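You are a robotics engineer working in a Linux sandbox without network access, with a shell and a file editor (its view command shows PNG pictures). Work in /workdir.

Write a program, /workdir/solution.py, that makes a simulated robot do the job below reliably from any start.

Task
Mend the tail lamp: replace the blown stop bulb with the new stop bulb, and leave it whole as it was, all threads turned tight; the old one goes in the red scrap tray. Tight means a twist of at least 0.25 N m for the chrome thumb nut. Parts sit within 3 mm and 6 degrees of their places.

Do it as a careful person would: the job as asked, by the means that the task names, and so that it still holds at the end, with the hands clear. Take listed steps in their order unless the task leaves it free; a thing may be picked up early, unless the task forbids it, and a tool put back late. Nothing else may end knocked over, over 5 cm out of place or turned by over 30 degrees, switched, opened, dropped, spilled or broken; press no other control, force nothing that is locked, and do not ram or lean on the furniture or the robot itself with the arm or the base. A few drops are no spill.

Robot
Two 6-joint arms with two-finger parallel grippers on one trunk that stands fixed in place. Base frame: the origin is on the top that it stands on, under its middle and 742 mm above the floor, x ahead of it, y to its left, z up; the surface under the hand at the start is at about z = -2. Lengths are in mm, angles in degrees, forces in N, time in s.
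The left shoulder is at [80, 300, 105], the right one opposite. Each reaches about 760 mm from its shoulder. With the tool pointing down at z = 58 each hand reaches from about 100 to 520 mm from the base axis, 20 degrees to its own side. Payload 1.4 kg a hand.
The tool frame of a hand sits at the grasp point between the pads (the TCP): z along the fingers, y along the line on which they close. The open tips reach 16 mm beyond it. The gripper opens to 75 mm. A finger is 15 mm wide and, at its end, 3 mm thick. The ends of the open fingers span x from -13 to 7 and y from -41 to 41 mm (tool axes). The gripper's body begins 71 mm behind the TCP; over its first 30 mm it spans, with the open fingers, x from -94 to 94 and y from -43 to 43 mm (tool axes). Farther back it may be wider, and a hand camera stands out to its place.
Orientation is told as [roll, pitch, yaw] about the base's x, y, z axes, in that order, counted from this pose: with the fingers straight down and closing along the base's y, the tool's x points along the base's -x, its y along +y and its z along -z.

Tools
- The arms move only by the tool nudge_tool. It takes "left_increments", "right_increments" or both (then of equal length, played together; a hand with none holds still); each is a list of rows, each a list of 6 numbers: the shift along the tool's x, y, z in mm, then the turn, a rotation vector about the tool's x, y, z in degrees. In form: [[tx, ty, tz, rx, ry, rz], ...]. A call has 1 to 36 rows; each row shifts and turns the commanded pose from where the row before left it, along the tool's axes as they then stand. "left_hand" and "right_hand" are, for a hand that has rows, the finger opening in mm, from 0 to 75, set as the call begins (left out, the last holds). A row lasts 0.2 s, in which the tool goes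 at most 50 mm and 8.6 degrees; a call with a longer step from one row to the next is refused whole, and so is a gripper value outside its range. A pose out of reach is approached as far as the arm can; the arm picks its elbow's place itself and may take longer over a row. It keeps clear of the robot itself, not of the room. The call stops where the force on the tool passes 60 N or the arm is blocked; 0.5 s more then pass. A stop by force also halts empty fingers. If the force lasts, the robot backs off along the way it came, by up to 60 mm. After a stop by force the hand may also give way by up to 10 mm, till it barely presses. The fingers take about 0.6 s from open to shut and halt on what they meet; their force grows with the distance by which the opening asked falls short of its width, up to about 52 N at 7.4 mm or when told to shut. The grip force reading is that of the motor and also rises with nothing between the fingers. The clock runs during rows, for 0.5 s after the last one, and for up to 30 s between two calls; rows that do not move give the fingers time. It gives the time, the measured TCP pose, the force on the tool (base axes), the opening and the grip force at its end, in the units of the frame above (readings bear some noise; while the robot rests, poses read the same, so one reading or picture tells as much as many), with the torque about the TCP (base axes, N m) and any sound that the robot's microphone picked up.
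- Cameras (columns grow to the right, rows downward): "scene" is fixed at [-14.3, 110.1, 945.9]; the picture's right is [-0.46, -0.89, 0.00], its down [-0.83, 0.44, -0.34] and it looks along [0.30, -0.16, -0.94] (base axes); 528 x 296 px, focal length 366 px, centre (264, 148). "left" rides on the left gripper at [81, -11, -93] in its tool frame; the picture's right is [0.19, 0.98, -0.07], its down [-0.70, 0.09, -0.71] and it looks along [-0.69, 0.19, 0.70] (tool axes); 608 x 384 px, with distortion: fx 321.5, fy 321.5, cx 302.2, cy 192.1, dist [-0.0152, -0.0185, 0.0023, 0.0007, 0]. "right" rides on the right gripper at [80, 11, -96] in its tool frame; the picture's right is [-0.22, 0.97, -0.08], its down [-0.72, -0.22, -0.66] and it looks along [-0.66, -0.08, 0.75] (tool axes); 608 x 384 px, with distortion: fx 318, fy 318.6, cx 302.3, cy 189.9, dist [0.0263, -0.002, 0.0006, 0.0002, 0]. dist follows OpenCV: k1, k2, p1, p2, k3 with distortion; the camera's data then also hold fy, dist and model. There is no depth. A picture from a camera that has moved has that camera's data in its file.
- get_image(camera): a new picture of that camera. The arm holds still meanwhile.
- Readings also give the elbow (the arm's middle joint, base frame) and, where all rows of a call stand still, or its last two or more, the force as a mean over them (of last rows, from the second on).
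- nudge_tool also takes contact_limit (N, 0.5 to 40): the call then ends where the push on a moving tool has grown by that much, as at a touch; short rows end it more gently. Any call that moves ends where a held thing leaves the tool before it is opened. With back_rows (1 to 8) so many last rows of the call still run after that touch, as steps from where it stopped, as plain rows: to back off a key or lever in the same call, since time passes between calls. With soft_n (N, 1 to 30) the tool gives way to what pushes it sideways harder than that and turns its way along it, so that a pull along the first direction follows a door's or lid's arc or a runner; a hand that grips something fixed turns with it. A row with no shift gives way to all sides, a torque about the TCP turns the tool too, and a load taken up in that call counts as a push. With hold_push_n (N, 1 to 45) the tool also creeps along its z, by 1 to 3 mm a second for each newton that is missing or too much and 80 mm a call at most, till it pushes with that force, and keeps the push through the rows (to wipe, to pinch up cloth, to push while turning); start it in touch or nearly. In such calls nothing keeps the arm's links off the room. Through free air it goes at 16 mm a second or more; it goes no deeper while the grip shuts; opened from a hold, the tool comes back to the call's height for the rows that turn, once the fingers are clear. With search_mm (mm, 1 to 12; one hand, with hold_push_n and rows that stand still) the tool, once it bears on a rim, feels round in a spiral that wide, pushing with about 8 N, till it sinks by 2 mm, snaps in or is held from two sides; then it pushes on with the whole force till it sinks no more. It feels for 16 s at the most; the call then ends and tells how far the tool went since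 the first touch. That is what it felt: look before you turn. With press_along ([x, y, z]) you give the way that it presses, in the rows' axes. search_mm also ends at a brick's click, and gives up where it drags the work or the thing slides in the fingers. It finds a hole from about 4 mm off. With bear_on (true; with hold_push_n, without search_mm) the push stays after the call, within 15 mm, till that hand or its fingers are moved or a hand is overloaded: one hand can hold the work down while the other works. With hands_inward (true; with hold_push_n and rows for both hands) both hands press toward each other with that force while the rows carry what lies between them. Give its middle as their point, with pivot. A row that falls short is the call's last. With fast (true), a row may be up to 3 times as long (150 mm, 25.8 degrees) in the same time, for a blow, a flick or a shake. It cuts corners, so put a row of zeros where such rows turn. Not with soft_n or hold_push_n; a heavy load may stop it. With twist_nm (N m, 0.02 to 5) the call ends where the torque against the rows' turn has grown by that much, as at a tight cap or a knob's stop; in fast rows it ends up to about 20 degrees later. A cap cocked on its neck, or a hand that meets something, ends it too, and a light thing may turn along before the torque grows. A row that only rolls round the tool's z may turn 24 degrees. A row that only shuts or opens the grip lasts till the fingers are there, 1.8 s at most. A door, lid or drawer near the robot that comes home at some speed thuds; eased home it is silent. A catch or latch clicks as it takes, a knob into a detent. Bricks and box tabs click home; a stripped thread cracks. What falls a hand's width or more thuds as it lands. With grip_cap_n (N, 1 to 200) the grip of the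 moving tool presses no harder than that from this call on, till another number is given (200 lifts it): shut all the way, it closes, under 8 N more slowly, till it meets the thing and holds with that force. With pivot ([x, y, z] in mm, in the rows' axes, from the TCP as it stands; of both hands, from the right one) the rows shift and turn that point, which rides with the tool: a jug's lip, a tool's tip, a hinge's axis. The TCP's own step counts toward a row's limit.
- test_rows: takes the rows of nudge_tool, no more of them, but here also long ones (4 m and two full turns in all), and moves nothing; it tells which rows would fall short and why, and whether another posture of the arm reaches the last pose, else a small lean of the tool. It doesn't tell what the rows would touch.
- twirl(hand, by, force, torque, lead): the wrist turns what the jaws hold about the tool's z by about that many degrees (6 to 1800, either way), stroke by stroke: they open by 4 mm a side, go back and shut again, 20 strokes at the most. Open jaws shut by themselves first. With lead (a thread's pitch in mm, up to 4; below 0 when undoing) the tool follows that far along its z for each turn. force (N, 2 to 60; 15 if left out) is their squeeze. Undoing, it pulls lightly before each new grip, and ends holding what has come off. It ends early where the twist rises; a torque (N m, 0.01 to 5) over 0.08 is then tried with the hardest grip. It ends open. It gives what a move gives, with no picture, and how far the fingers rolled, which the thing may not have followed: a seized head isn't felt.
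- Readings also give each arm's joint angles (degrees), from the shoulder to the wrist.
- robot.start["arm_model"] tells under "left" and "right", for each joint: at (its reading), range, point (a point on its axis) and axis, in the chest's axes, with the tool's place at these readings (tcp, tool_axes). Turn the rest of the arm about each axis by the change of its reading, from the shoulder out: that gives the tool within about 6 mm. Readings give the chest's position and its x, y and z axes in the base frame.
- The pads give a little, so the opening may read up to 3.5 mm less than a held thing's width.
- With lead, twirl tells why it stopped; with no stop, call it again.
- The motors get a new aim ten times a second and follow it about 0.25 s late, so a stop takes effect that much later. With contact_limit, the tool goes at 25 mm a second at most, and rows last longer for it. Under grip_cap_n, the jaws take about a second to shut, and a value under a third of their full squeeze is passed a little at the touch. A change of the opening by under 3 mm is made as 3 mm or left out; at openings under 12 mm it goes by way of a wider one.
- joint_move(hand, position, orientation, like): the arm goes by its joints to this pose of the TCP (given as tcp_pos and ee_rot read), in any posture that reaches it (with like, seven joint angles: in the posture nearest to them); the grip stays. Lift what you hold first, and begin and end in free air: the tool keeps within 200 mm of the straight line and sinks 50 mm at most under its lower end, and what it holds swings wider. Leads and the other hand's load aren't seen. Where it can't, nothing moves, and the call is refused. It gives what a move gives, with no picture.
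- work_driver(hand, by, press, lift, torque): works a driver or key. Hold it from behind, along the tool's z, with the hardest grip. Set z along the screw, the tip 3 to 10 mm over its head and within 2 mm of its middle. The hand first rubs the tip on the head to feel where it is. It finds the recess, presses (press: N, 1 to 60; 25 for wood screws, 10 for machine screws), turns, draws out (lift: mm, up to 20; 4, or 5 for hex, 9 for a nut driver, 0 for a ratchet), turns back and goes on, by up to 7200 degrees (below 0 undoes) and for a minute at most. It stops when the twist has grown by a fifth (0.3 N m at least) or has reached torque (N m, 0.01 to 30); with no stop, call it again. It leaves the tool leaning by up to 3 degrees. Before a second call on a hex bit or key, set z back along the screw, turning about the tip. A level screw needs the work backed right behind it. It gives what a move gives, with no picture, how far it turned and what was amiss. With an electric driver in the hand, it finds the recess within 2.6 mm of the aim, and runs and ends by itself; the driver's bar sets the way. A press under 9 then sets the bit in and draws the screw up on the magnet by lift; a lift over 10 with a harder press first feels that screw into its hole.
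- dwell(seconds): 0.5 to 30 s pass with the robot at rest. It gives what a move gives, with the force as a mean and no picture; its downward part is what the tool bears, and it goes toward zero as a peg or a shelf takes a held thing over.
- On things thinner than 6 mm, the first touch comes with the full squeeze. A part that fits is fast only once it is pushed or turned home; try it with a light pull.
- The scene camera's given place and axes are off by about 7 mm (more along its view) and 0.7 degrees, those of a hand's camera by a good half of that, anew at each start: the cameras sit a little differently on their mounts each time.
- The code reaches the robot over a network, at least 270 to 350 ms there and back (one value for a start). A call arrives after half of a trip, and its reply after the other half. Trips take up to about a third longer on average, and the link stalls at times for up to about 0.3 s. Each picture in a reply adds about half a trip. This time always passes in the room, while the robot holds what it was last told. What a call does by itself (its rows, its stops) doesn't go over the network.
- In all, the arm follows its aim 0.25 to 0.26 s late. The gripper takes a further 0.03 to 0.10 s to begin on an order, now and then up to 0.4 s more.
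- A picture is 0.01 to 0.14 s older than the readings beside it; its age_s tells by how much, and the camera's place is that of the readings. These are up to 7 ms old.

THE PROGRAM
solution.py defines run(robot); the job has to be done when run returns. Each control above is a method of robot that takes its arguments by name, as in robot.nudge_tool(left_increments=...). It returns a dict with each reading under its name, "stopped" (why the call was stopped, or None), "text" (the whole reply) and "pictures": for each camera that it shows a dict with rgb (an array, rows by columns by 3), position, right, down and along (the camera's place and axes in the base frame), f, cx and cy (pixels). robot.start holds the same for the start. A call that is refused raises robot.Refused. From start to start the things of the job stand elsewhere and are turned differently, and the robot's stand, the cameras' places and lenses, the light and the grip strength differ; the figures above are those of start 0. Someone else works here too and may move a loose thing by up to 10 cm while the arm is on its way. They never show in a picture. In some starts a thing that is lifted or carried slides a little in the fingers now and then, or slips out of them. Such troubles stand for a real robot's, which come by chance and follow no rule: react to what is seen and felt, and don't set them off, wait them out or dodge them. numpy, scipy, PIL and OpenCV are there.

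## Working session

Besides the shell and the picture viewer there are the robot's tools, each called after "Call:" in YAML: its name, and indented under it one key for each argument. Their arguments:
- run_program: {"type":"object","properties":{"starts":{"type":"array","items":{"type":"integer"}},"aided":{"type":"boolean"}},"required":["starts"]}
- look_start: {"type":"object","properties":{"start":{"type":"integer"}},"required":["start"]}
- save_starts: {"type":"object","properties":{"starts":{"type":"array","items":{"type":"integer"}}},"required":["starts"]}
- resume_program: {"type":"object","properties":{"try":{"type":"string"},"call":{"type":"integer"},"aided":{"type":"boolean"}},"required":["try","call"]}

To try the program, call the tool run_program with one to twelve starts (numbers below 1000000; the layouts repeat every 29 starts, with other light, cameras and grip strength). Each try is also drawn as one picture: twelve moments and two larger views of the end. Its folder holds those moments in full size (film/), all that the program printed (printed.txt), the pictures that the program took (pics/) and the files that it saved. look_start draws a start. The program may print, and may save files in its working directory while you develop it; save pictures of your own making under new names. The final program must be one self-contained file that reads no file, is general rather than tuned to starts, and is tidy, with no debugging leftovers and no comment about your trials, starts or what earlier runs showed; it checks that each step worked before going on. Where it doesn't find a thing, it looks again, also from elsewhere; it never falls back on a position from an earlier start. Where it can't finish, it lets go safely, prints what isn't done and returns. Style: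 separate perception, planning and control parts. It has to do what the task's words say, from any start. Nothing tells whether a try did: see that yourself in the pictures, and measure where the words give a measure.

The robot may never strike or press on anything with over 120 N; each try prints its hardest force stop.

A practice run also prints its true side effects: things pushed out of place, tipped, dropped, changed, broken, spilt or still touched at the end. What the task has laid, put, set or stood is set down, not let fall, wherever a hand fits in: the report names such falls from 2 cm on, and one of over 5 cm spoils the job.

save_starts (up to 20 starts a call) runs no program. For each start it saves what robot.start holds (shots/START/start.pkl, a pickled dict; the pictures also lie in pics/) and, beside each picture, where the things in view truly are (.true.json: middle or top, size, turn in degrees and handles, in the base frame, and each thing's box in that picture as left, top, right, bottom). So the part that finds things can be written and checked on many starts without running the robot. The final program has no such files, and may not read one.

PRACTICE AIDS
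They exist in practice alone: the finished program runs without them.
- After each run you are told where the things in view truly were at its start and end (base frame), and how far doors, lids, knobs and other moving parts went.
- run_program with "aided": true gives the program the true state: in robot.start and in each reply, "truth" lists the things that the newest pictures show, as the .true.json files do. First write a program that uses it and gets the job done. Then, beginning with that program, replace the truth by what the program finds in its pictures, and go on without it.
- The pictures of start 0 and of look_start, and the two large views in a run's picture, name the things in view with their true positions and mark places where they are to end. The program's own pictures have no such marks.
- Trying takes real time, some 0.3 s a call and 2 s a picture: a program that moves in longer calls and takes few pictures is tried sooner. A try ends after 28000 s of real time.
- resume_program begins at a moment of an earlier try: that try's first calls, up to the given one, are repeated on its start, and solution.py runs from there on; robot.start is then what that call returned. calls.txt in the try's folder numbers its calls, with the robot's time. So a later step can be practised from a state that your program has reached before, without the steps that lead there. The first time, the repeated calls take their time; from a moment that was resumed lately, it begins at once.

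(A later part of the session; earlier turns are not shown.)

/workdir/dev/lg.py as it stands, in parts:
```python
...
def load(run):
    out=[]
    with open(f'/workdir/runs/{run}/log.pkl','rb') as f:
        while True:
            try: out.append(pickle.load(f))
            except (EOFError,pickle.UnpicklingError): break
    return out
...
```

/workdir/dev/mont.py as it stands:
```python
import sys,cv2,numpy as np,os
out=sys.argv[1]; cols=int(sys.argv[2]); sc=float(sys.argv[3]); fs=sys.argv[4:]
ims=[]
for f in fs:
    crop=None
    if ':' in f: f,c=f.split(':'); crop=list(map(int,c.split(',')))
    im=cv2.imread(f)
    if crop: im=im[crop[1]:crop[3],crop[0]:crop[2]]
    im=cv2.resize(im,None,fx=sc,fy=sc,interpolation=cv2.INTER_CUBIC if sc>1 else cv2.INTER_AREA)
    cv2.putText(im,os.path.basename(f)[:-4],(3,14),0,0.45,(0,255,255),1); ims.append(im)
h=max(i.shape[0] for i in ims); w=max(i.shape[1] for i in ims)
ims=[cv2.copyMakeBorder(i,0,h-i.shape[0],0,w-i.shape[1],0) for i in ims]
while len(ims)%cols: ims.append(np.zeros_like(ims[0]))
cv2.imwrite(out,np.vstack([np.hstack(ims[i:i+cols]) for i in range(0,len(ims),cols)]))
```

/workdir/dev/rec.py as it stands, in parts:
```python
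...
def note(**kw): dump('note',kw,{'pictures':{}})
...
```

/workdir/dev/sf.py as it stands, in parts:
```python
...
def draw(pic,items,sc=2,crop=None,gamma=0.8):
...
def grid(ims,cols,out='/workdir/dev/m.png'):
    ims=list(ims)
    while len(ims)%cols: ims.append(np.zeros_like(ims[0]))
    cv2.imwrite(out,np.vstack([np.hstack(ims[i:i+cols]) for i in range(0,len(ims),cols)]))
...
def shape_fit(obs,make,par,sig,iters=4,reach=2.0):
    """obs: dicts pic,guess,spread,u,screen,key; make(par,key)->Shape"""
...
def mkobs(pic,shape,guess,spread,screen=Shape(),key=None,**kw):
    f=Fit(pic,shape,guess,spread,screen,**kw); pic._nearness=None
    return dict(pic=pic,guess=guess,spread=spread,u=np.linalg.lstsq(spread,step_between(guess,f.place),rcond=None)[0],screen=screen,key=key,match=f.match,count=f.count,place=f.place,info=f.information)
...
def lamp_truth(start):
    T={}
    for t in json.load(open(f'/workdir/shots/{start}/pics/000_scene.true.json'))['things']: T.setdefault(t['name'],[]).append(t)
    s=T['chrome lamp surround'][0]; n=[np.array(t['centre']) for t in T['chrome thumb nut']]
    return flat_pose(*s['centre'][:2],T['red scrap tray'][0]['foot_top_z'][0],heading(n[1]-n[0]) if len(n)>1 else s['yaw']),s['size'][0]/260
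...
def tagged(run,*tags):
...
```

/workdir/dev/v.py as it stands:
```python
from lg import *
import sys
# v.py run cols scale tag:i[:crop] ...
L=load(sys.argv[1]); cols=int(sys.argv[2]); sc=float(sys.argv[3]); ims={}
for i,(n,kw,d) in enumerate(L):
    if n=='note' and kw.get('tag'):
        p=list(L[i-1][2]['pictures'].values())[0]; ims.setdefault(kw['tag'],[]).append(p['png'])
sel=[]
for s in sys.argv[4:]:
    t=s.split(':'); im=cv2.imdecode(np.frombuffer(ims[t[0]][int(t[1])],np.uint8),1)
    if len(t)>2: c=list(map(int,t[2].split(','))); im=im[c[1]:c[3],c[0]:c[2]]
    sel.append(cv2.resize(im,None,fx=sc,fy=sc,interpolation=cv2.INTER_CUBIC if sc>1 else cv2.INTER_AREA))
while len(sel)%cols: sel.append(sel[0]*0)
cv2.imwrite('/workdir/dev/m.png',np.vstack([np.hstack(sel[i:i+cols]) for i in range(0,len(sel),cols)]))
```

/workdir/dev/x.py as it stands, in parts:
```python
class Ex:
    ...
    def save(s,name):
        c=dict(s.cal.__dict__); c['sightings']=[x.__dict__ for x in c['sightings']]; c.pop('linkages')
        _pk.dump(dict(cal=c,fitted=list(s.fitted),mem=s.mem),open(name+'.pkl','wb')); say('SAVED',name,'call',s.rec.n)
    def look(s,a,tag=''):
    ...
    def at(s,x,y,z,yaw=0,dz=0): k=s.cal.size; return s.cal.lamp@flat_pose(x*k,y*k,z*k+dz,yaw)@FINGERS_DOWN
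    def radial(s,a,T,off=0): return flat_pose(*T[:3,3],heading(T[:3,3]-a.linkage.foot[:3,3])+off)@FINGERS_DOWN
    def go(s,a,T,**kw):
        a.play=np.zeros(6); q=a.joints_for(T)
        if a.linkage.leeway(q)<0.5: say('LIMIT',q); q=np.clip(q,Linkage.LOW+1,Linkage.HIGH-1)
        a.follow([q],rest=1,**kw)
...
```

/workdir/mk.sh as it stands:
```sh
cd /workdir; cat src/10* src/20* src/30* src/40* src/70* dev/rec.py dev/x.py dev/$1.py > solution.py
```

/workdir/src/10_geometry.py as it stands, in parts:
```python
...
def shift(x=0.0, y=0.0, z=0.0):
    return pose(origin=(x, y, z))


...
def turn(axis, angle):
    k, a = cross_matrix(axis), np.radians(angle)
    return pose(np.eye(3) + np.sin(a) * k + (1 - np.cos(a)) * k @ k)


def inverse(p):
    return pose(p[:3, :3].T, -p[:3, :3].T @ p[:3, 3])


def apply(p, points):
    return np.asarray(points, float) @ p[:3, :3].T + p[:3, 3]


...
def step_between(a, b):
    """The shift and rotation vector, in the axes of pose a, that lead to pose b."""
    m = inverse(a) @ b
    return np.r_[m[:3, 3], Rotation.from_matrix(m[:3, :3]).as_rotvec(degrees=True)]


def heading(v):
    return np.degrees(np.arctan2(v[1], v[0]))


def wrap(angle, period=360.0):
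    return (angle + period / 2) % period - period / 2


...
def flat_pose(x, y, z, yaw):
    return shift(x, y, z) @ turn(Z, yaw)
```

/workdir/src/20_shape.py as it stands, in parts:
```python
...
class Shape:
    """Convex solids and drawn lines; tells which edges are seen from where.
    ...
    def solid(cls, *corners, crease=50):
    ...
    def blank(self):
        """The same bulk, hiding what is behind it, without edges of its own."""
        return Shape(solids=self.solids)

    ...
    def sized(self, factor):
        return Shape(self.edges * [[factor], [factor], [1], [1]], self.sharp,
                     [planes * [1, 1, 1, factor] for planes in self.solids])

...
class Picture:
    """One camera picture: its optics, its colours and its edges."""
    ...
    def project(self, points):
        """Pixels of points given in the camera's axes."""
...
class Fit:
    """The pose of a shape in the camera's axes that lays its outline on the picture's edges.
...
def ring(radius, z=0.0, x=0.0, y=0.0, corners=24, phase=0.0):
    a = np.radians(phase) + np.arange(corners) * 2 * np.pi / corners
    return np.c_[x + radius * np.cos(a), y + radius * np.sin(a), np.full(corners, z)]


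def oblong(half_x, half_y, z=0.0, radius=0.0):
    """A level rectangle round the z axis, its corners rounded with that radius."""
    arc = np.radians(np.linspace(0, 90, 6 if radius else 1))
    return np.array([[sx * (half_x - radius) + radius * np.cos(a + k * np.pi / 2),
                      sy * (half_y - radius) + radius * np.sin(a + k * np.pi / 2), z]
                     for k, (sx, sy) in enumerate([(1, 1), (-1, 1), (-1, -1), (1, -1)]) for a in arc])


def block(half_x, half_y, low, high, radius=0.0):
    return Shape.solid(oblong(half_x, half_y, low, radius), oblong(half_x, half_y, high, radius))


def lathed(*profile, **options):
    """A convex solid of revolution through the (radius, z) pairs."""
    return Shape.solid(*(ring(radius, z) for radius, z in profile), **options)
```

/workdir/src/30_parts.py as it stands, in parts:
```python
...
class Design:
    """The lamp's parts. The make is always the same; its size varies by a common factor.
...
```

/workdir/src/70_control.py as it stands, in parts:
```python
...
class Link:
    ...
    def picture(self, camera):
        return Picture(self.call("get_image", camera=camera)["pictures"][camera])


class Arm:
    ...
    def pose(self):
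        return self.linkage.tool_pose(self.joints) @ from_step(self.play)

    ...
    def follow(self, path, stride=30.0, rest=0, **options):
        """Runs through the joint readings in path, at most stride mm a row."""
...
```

Call:
resume_program:
  try: "010_start0"
  call: 338
  aided: true

```text
start 0: the program ran to its end; ended at 979 s after 28 calls; force stops 0; side effects: tl rim is still touched; tl nut is still touched; picture: runs/011_start0/film.png
truly, at the start (base frame, mm): amber tail lens middle [274.0, -56.0, 64.0], turned -83.0 degrees; red tail lens middle [283.0, -133.0, 64.0], turned -83.0 degrees; chrome lamp surround middle [279.0, -95.0, 53.0], turned -83.0 degrees; new stop bulb middle [393.0, -65.0, 8.0], turned 97.0 degrees; chrome thumb nut middle [266.0, 16.0, 65.0], turned -83.0 degrees; chrome thumb nut middle [292.0, -205.0, 67.0], turned -56.0 degrees; red scrap tray inside top [293.0, 202.0, 2.0], turned -66.0 degrees; spares block middle [375.0, -409.0, 9.0], turned -71.0 degrees; red scrap tray middle [293.0, 202.0, 11.0], turned -66.0 degrees; bearing grease tub middle [500.0, 569.0, 42.0], turned -101.0 degrees; tail lamp leaflet middle [550.0, -3.0, 141.0], turned -86.0 degrees; primer aerosol middle [636.0, -671.0, 104.0], turned -141.0 degrees
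truly, at the end (base frame, mm): amber tail lens middle [274.0, -56.0, 64.0], turned -83.0 degrees; red tail lens middle [283.0, -133.0, 64.0], turned -83.0 degrees; chrome lamp surround middle [279.0, -95.0, 53.0], turned -83.0 degrees; new stop bulb middle [393.0, -65.0, 8.0], turned 97.0 degrees; chrome thumb nut middle [189.0, 113.0, 5.0], turned 172.0 degrees; chrome thumb nut middle [292.0, -205.0, 65.0], turned -53.0 degrees; red scrap tray inside top [293.0, 202.0, 2.0], turned -66.0 degrees; red scrap tray middle [293.0, 202.0, 11.0], turned -66.0 degrees; spares block middle [375.0, -409.0, 9.0], turned -71.0 degrees; tail lamp leaflet middle [550.0, -3.0, 141.0], turned -86.0 degrees; bearing grease tub middle [500.0, 569.0, 42.0], turned -101.0 degrees
```

```bash
cd /workdir && cat runs/011_start0/trace.txt | grep -v "^  #.*[0-9] $\|get_i\|^look \|189.0"| cut -c1-160 | tr '\n' ';'
```

```text
TORQUE 0.33 60.0;TORQUE 0.35 62.9;TORQUE 0.36 65.2;TORQUE 0.4 67.6;TORQUE 0.46 70.2;TORQUE 0.44 73.0;   T chrome thumb nut [292.0, -205.0, 65.0] -43.0 0 [58.0, 72.0];TORQUE 0.45 76.3;TORQUE 0.45 79.0;TORQUE 0.47 82.7;TORQUE 0.35 85.5;TORQUE 0.33 89.4;TORQUE 0.3 92.4;   T chrome thumb nut [292.0, -205.0, 65.0] -47.0 0 [58.0, 72.0];TORQUE 0.27 96.2;TORQUE 0.22 99.0;TORQUE 0.26 102.0;TORQUE 0.42 104.2;TORQUE 0.43 106.9;TORQUE 0.46 109.8;   T chrome thumb nut [292.0, -205.0, 65.0] -50.0 0 [58.0, 72.0];TORQUE 0.44 113.6;TORQUE 0.42 114.4;TORQUE 0.31 114.6;TORQUE 0.29 114.7;TORQUE 0.23 115.0;TORQUE 0.29 114.8;   T chrome thumb nut [292.0, -205.0, 65.0] -53.0 0 [58.0, 72.0];time_s: 978.4;left_tcp_pos: [219.8, 342.7, 157.7];left_ee_rot: [-0.4, -7.5, 15.4];left_force: [0.3, 0.1, 0.3];left_mean force: [0.33, -0.06, 0.5];left_torque: [0.0, -0.02, -0.01];left_gripper_width: 42.3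;left_finger_force: 0.1;left_joint angles: [-15.4, -19.8, 0.0, 112.6, 79.8, 89.6, 0.0];left_elbow: [-7.0, 282.1, 353.0];right_tcp_pos: [290.5, -207.1, 74.4];right_ee_rot: [-3.9, 4.3, -106.1];right_force: [-0.8, 7.1, -0.3];right_mean force: [-0.94, 7.72, -0.07];right_torque: [-0.17, -0.49, 0.29];right_gripper_width: 23.0;right_finger_force: 51.9;right_joint angles: [9.0, -7.6, 0.0, 124.3, 65.1, 84.5, 114.9];right_elbow: [45.2, -302.0, 366.9];right joints allow a turn about the tool's z of: [0.0, -250.0];chest position: [-0.0, 0.2, 105.1];chest axes: [[1.0, 0.0, 0.0], [0.0, 1.0, 0.0], [0.0, 0.0, 1.0]];
```

```bash
cd /workdir
cat > dev/m2.py <<'E'
from sf import *
D=Design(); K=253.4/260
def make(p,key):
    R=p['R']
    return (lathed((p['nr'],p['nz']),*[(R*np.cos(a),R*np.sin(a)) for a in np.radians(np.arange(-30,90,15))],crease=89)+lathed((p['cr'],p['c0']),(p['cr'],p['c1']))+lathed((p['kr'],p['kz']),(p['kr'],p['c1']))).sized(K)
p=dict(R=11.9,nr=7.3,nz=-14,cr=8.3,c0=-14,c1=-16.5,kr=7,kz=-32.3)
obs=[]
for o in tagged('009_start0','empty','held'):
    obs.append(mkobs(o['pic'],make(p,0),inverse(o['M'])@shift(0,0,5)@turn(X,180),np.diag([1.5,.5,1.5,1,1,.01]),o['screen'])); print((o['M']@obs[-1]['place'])[:3,3])
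for o in tagged('008_start0','held sur','gripped sur','held lens','nosur'):
    g=o['view']@o['lamp']@inverse(flat_pose(279,-95,0,-83.3))@flat_pose(393,-65,10,187)@turn(Y,81)@shift(0,0,9.8)
    ob=mkobs(o['pic'],make(p,0),g,np.diag([.7,2,2,2,1,.01]),o['screen']+D.body.sized(K).at(o['view']@o['lamp']).blank())
    if ob['count']>30: obs.append(ob); print(ob['count'],round(ob['match'],2),step_between(g,ob['place']))
p=shape_fit(obs,make,p,dict(R=.02,nr=1,nz=2,cr=1,c0=2,c1=2,kr=1,kz=2),6)
ims=[draw(o['pic'],[(make(p,0),o['place'],o['screen'])],3,(300,330)) for o in (obs[0],obs[3],obs[8],obs[9])]
def lens(p,key):
    return (Shape.solid(oblong(p['bx'],p['by'],p['fh'],7.1),oblong(36,21.9,32.7,7.1),oblong(32.9,19,37.45,5.1),crease=95)+block(p['fx'],p['fy'],0,p['fh'],p['fr'])).sized(K)
p=dict(bx=37.3,by=23.1,fh=2.5,fx=38.75,fy=25.85,fr=2); obs=[]
for o in tagged('008_start0','lying lens','bulb','held lens','nosur'):
    g=o['view']@flat_pose(385,-255,0,8.5) if o['tag']!='held lens' else inverse(o['M'])@shift(0,0,27.5)@turn(X,180)
    if o['tag']=='nosur': g=o['view']@o['lamp']@shift(39.65*K,0,49.5*K)
    ob=mkobs(o['pic'],lens(p,0),g,np.diag([2,2,1,.5,.5,2]),o['screen'])
    if ob['count']>60: obs.append(ob); print(o['tag'],ob['count'],round(ob['match'],2),step_between(g,ob['place']))
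p=shape_fit(obs,lens,p,dict(bx=1,by=1,fh=1,fx=.1,fy=.1,fr=1),5)
ims+=[draw(o['pic'],[(lens(p,0),o['place'],o['screen'])],1.5,(300,330)) for o in (obs[3],obs[6],obs[10],obs[11])]
grid(ims,4)
E
cd dev; python3 m2.py
```

```text
[-0.15 -0.04  4.17]
[-0.69 -0.42  4.69]
[-0.88 -0.06  4.69]
[1.04 0.44 3.08]
[-0.6  -0.19  4.13]
[1.16 0.21 3.11]
[-0.7  -0.12  4.56]
[-0.6  -0.27  4.68]
68 0.35 [ 0.42  4.98  0.48 -0.86 -0.07  0.  ]
64 0.33 [ 0.24  3.69  0.36  0.06 -0.11  0.  ]
54 0.34 [ 0.03  4.21 -0.86 -0.79  0.08  0.  ]
38 0.36 [ 0.2   4.1  -0.67 -0.19 -0.02  0.  ]
51 0.32 [-0.09  3.91 -1.61 -0.93  0.17  0.  ]
49 0.36 [-0.11  0.31 -0.67 -0.16  0.15 -0.  ]
50 0.39 [-0.08  4.53 -0.4  -0.8  -0.18 -0.  ]
56 0.33 [ 0.04  3.59 -2.4  -0.98  0.06  0.  ]
52 0.37 [ 0.16  4.14 -0.41 -0.27  0.08 -0.  ]
52 0.4 [ 0.59  5.69 -0.27 -0.18  0.05  0.  ]
it 0 match 0.428 step 0.54
it 1 match 0.436 step 0.6
it 2 match 0.448 step 0.43
it 3 match 0.452 step 0.49
it 4 match 0.461 step 0.39
it 5 match 0.47 step 0.27
{'R': 11.92, 'nr': 7.25, 'nz': -13.92, 'cr': 9.52, 'c0': -11.3, 'c1': -14.38, 'kr': 7.37, 'kz': -31.49}
sd>0.15 {'nr': 0.63, 'nz': 1.59, 'c0': 0.19, 'c1': 0.19, 'kz': 0.34}
nosur 192 0.44 [ 0.03  0.43 -0.21  0.09 -0.04 -0.41]
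nosur 185 0.54 [ 0.28 -0.35  0.43 -0.05 -0.07  0.15]
nosur 168 0.55 [-0.85 -0.6  -0.   -0.51 -0.18  0.67]
nosur 218 0.59 [ 0.11  0.17  0.13  0.22 -0.18  0.14]
nosur 222 0.66 [-0.89  0.16 -0.15  0.1   0.28 -0.08]
nosur 256 0.65 [ 0.27 -0.21  0.01 -0.01 -0.34 -0.18]
held lens 202 0.57 [-0.51  0.36 -0.15  0.17 -0.58 -0.17]
held lens 204 0.56 [-0.49  0.34 -0.48  0.16 -1.08 -0.13]
held lens 205 0.58 [-0.86  0.13 -0.74  0.23 -0.26  0.14]
held lens 204 0.52 [-0.59  0.34 -0.21  0.14 -0.36 -0.23]
lying lens 208 0.67 [-0.89 -0.34  0.31 -0.29 -0.36 -0.26]
lying lens 106 0.75 [-1.03 -0.32 -0.25 -0.11  0.05 -0.23]
bulb 111 0.42 [ 0.96  1.11  0.46 -0.05 -0.02 -0.08]
bulb 128 0.52 [-0.42 -0.19  0.03  0.04  0.02 -0.33]
bulb 149 0.5 [ 0.43  0.4   0.23  0.13  0.12 -0.1 ]
bulb 82 0.49 [ 0.86  0.31  0.07  0.    0.03 -0.07]
it 0 match 0.57 step 0.5
it 1 match 0.582 step 0.25
it 2 match 0.585 step 0.22
it 3 match 0.59 step 0.21
it 4 match 0.596 step 0.17
{'bx': 36.54, 'by': 23.35, 'fh': 1.35, 'fx': 38.58, 'fy': 25.88, 'fr': 2.69}
sd>0.15 {'fr': 0.16}
```

View /workdir/dev/m.png

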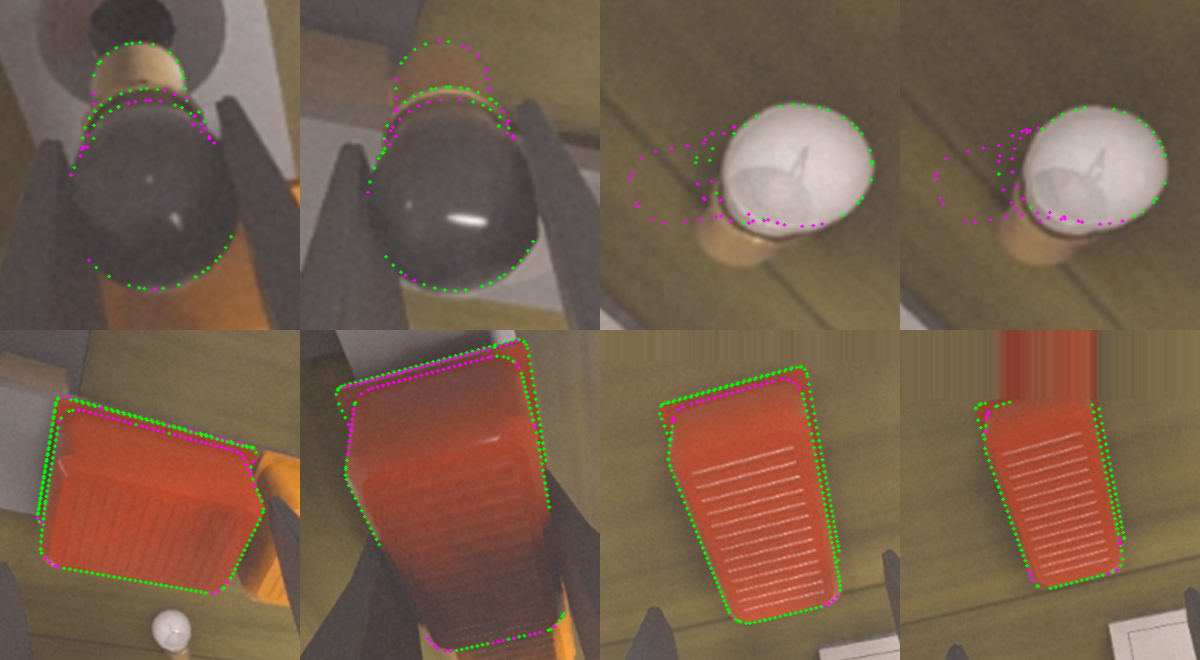

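```bash
cd /workdir
cat > src/45_view.py <<'E'
# ======================================================================
# Perception: finding things
# ======================================================================

def ramp(value, low, high):
    return np.clip((value - low) / (high - low), 0, 1)


class View:
    """A picture with its camera's pose on the bench, and the bulk of the hand before it."""

    def __init__(self, picture, camera, hand=Shape()):
        self.picture, self.camera, self.hand = picture, camera, hand
        self.hsv = cv2.cvtColor(cv2.GaussianBlur(picture.rgb, (0, 0), 0.8), cv2.COLOR_RGB2HSV)

    def pixels(self, points):
        return self.picture.project(apply(inverse(self.camera), points))

    def shows(self, points):
        return self.picture.shows(apply(inverse(self.camera), points))

    def read(self, image, points):
        """The values of an image where the points show, and zero outside it."""
        pixels = (self.pixels(points) + 0.5).astype(int).clip(0, self.picture.size - 1)
        return image[pixels[..., 1], pixels[..., 0]] * self.shows(points)

    def ground(self, pixels, height=0.0):
        """Where the rays through the pixels come down to that height."""
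        rays, eye = self.picture.rays(pixels) @ self.camera[:3, :3].T, self.camera[:3, 3]
        return eye + rays * (height - eye[2]) / np.minimum(rays[:, 2:], -0.02)

    def coloured(self, hue, spread, saturation):
        return ((1 - ramp(np.abs(wrap(self.hsv[..., 0] - hue)), spread, spread + 5))
                * ramp(self.hsv[..., 1], saturation - 0.08, saturation + 0.08))

    def fit(self, shape, guess, spread, others=Shape(), tries=4):
        """Fits a shape near a pose on the bench; the result's pose is on the bench too."""
        back = inverse(self.camera)
        spread = np.diag(spread) if np.ndim(spread) == 1 else spread
        fit = Fit(self.picture, shape, back @ guess, spread, self.hand + others.at(back), tries)
        fit.pose = self.camera @ fit.place
        return fit


def find_lamp(view, shape):
    """The pose of the whole lamp, from an amber patch with a red one beside it, or None."""
    bright = view.hsv[..., 2] / np.median(view.hsv[..., 2])
    amber = view.coloured(32, 11, 0.62) * ramp(bright, 1.1, 1.6)
    red = view.coloured(5, 12, 0.6)
    top = np.array([[x, y, Design.LENS_TOP - 10] for x in np.linspace(-30, 30, 5) for y in (-16, 0, 16)])
    spots = np.mgrid[60:520:5, -420:420:5, 0:1].reshape(3, -1).T
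    shares = view.read(amber, spots[:, None] + np.vstack([ring(r, top[0, 2], corners=8) for r in (8, 18)])).mean(1)
    spots = spots[np.argsort(-shares)[:250]]
    guesses = []
    for yaw in range(0, 360, 6):
        near, far = (spots[:, None] + apply(turn(Z, yaw), top + x * X) for x in (0, 2 * Design.LENS_X))
        scores = view.read(amber, near).mean(1) * view.read(red, far).mean(1)
        guesses += [(score, flat_pose(*spot, yaw) @ shift(Design.LENS_X, 0, -5))
                    for score, spot in zip(scores, spots) if score > 0.25]
    if not guesses:
        return None
    best = max(score for score, _ in guesses)
    mean = np.mean([guess for score, guess in guesses if score > 0.85 * best], axis=0)
    fit = view.fit(shape, flat_pose(*mean[:3, 3], heading(mean[:3, 0])), [6, 6, 15, 1, 1, 4])
    if fit.match < 0.3:
        return None
    middle = view.ground(view.pixels(apply(fit.pose, 60 * Z)), 55)[0]
    return flat_pose(middle[0], middle[1], -5, heading(fit.pose[:3, 0]))


E
cat > dev/p1.py <<'E'
from sf import *
exec(open('/workdir/src/45_view.py').read())
D=Design(); sh=D.body+D.nut.at(shift(115,0,62.4))+D.nut.at(shift(-115,0,62.4))+D.surround.at(shift(0,0,52.7))+D.lens.at(shift(39.65,0,49.7))
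for s in range(40):
    st=pickle.load(open(f'/workdir/shots/{s}/start.pkl','rb')); p=Picture(st['pictures']['scene']); v=View(p,p.stated); T,k=lamp_truth(s)
    L=find_lamp(v,sh); print(s,None if L is None else step_between(T,L)[[0,1,5]].round(0),end='; ')
print()
for s in range(29):
    T={}
    for c in ('scene','left','right'):
        for t in json.load(open(f'/workdir/shots/{s}/pics/000_{c}.true.json'))['things']: T[t['name']]=t
    f=lambda n: '%4d %4d'%tuple(T[n]['centre'][:2]) if n in T else '    -    '
    print('%2d'%s,'lamp',f('chrome lamp surround'),int(T['chrome lamp surround']['yaw']),'bulb',f('new stop bulb'),'tray',f('red scrap tray'),'block',f('spares block'),'leaf',f('tail lamp leaflet'))
E
cd dev; time python3 p1.py
```

```text
0 [-3.  4.  1.]; 1 [13.  0.  0.]; 2 [-4. 17.  1.]; 3 [11.  4.  1.]; 4 [ 6. 12.  0.]; 5 [ 8. -8. -0.]; 6 [-34.  11.   0.]; 7 [ 5. -1.  1.]; 8 [-9. -9.  1.]; 9 None; 10 [ 1. -6.  1.]; 11 [12.  9.  0.]; 12 [ 7.  2. -0.]; 13 [-6.  8.  1.]; 14 [-8.  1. -0.]; 15 [ 9.  3. -0.]; 16 [15.  7. -1.]; 17 None; 18 [-11.   1.   1.]; 19 [-6. -9.  1.]; 20 [ -8. -12.   0.]; 21 [ -3. -18.  -0.]; 22 [-6. -4. -0.]; 23 [14. 15. -1.]; 24 [14.  3. -0.]; 25 [ 2. 11.  0.]; 26 [ 1.  6. -0.]; 27 None; 28 [3. 7. 0.]; 29 [ 1. 10.  0.]; 30 [-6. -5.  0.]; 31 [-7. -4. -1.]; 32 [-1. 11.  0.]; 33 [-0. 21.  1.]; 34 [  7. -23.  -6.]; 35 [ -5. -13.   0.]; 36 [8. 5. 1.]; 37 [11.  1.  0.]; 38 [12.  5.  0.]; 39 [ -6. -13.  -1.]; 
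 0 lamp  279  -95 -83 bulb  393  -65 tray  293  202 block  375 -409 leaf  550   -3
 1 lamp  202  120 -97 bulb  138  142 tray  247  306 block  151 -220 leaf  466   80
 2 lamp  247  180 -91 bulb  328  166 tray  293  488 block  253  -92 leaf  512  213
 3 lamp  196  191 -77 bulb  363 -104 tray  148  510 block  263  -55 leaf  492  232
 4 lamp  245  -33 -86 bulb  362    7 tray  251  179 block     -     leaf  497  -83
 5 lamp  291  126 -88 bulb  230  -60 tray  324  414 block  340 -181 leaf  508  119
 6 lamp  186  169 -99 bulb  264  -37 tray  243  350 block  157  -88 leaf  442  236
 7 lamp  293   -6 -89 bulb  333 -201 tray  259  182 block  340 -329 leaf  543  -59
 8 lamp  288  122 -105 bulb  380  -53 tray  393  305 block  255 -187 leaf  608  116
 9 lamp  284    1 -91 bulb  170   34 tray  336  306 block  298 -353 leaf  551 -127
10 lamp  286  -81 -104 bulb  339  -67 tray  407  213 block     -     leaf  572 -127
11 lamp  250  129 -91 bulb  332 -107 tray  303  416 block  255 -204 leaf  479  152
12 lamp  279  -87 -80 bulb  365 -224 tray  242  202 block  359 -376 leaf  536  -32
13 lamp  298   -4 -93 bulb  128  -55 tray  285  205 block  332 -263 leaf  499  -11
14 lamp  282  -32 -89 bulb  412 -179 tray  304  145 block  283 -366 leaf  600 -163
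15 lamp  240   61 -91 bulb  148 -183 tray  305  253 block  294 -234 leaf  494  112
16 lamp  278   -6 -83 bulb  207 -312 tray  246  179 block  378 -305 leaf  480  -14
17 lamp  215   -4 -93 bulb  289 -117 tray  217  188 block  199 -315 leaf  430   -9
18 lamp  259   60 -95 bulb  323 -189 tray  285  251 block  239 -246 leaf  522  -57
19 lamp  279  -69 -105 bulb  263 -262 tray  363  107 block  228 -400 leaf  556 -181
20 lamp  281  145 -97 bulb     -     tray  281  343 block     -     leaf  538  221
21 lamp  323   86 -98 bulb  174 -156 tray  278  275 block  292 -228 leaf  578    8
22 lamp  278 -126 -55 bulb  259 -417 tray  109  138 block  470 -321 leaf  512   -6
23 lamp  287  -16 -83 bulb  235 -361 tray  175  143 block  371 -347 leaf  525   50
24 lamp  270  -25 -97 bulb  369  -36 tray  355  147 block  221 -362 leaf  543  -29
25 lamp  304   77 -94 bulb  423   68 tray  403  248 block  291 -191 leaf  610   63
26 lamp  261  -61 -97 bulb  302 -264 tray  316  232 block  174 -387 leaf  502 -188
27 lamp  204  149 -80 bulb  250  -12 tray  188  465 block  298 -106 leaf  444  105
28 lamp  266   72 -134 bulb   87    2 tray  501  284 block   98 -141 leaf  412 -113
real	0m31.113s
user	0m41.056s
sys	0m1.422s
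```

```bash
cd /workdir && python3 dev/mont.py dev/m.png 2 1 shots/{9,17,27,34}/pics/000_scene.png
```

```text
(no output)
```

View /workdir/dev/m.png

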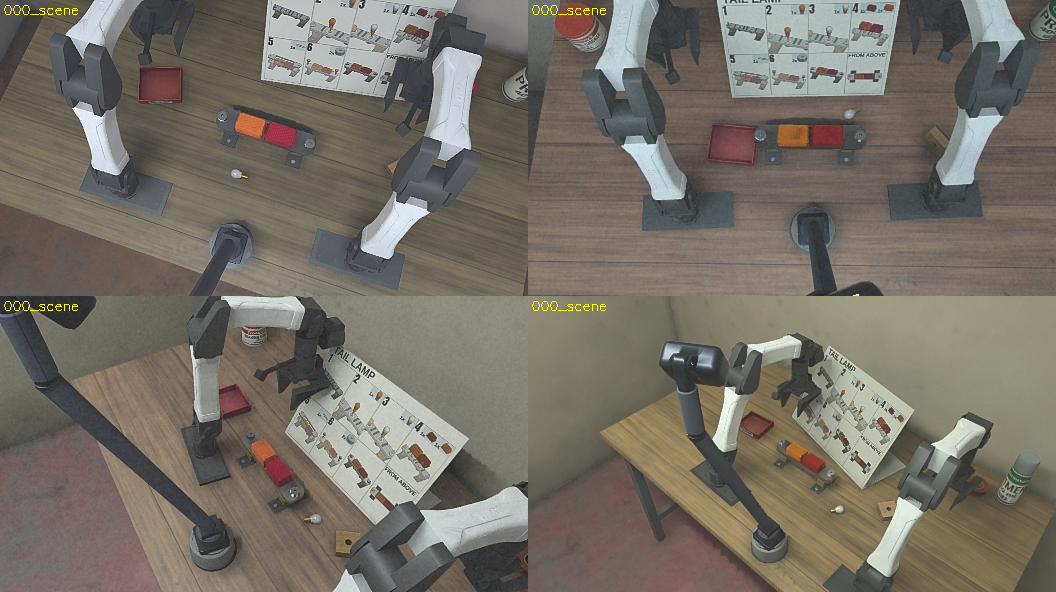

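```bash
cd /workdir && sed -i 's/view.coloured(32, 11, 0.62) \* ramp(bright, 1.1, 1.6)/view.coloured(31, 12, 0.64) * ramp(bright, 0.9, 1.3)/; s/red = view.coloured(5, 12, 0.6)/red = view.coloured(357, 17, 0.56)/' src/45_view.py && cd dev && python3 p1.py | head -1 && cd .. && cat > dev/e10.py <<'E'
def run(robot):
    e=Ex(robot); R,L=e.arms['right'],e.arms['left']
    for a in (R,L): a.follow([np.array([0,-20,110,87,90,0.])],opening=0)
    pic=e.link.picture('scene'); note(scene=find_lamp(View(pic,pic.stated),sum(e.fitted.values(),e.D.body)))
    for a,end in ((L,-1),(R,1)):
        for x,off,back,z in ((0,0,120,140),(60*end,-60,70,130),(60*end,60,70,130)):
            T=e.radial(a,e.at(x,0,z),off)@shift(back); e.go(a,T); e.look(a,'cal')
        for j in (80,45,10,-30):
            a.follow([np.array([j,-15,106,87,90,0.])],rest=1); e.look(a,'survey'); note(q=a.joints)
        a.follow([np.array([0,-20,110,87,90,0.])])
    e.save('end')
E
sed -i 's/src\/40\*/src\/4*/' mk.sh; sh mk.sh e10
```

```text
0 [-3.  4.  1.]; 1 [13.  0.  0.]; 2 [-4. 16.  1.]; 3 [11.  4.  1.]; 4 [ 6. 12.  0.]; 5 [ 8. -8.  0.]; 6 [-28.  11.   1.]; 7 [ 5. -1.  1.]; 8 [-9. -9.  1.]; 9 [-5. -3.  1.]; 10 [ 1. -6.  1.]; 11 [12.  9.  0.]; 12 [ 7.  2. -0.]; 13 [-6.  8.  1.]; 14 [-8.  1. -1.]; 15 [ 9.  3. -0.]; 16 [15.  7. -1.]; 17 [16.  2. -1.]; 18 [-12.   1.   1.]; 19 [-6. -9.  1.]; 20 [ -8. -12.   0.]; 21 [ -3. -18.  -0.]; 22 [-6. -3. -0.]; 23 [14. 15. -1.]; 24 [14.  3. -0.]; 25 [ 2. 12.  0.]; 26 [ 1.  6. -0.]; 27 [-0. -4. -1.]; 28 [3. 7. 0.]; 29 [ 1. 10.  0.]; 30 [-6. -5.  1.]; 31 [-7. -4. -1.]; 32 [-1. 11.  0.]; 33 [-0. 21.  1.]; 34 [ -7. -16.  -1.]; 35 [ -4. -13.   0.]; 36 [8. 5. 1.]; 37 [11.  1.  0.]; 38 [12.  5.  0.]; 39 [ -6. -13.  -1.]; 
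```

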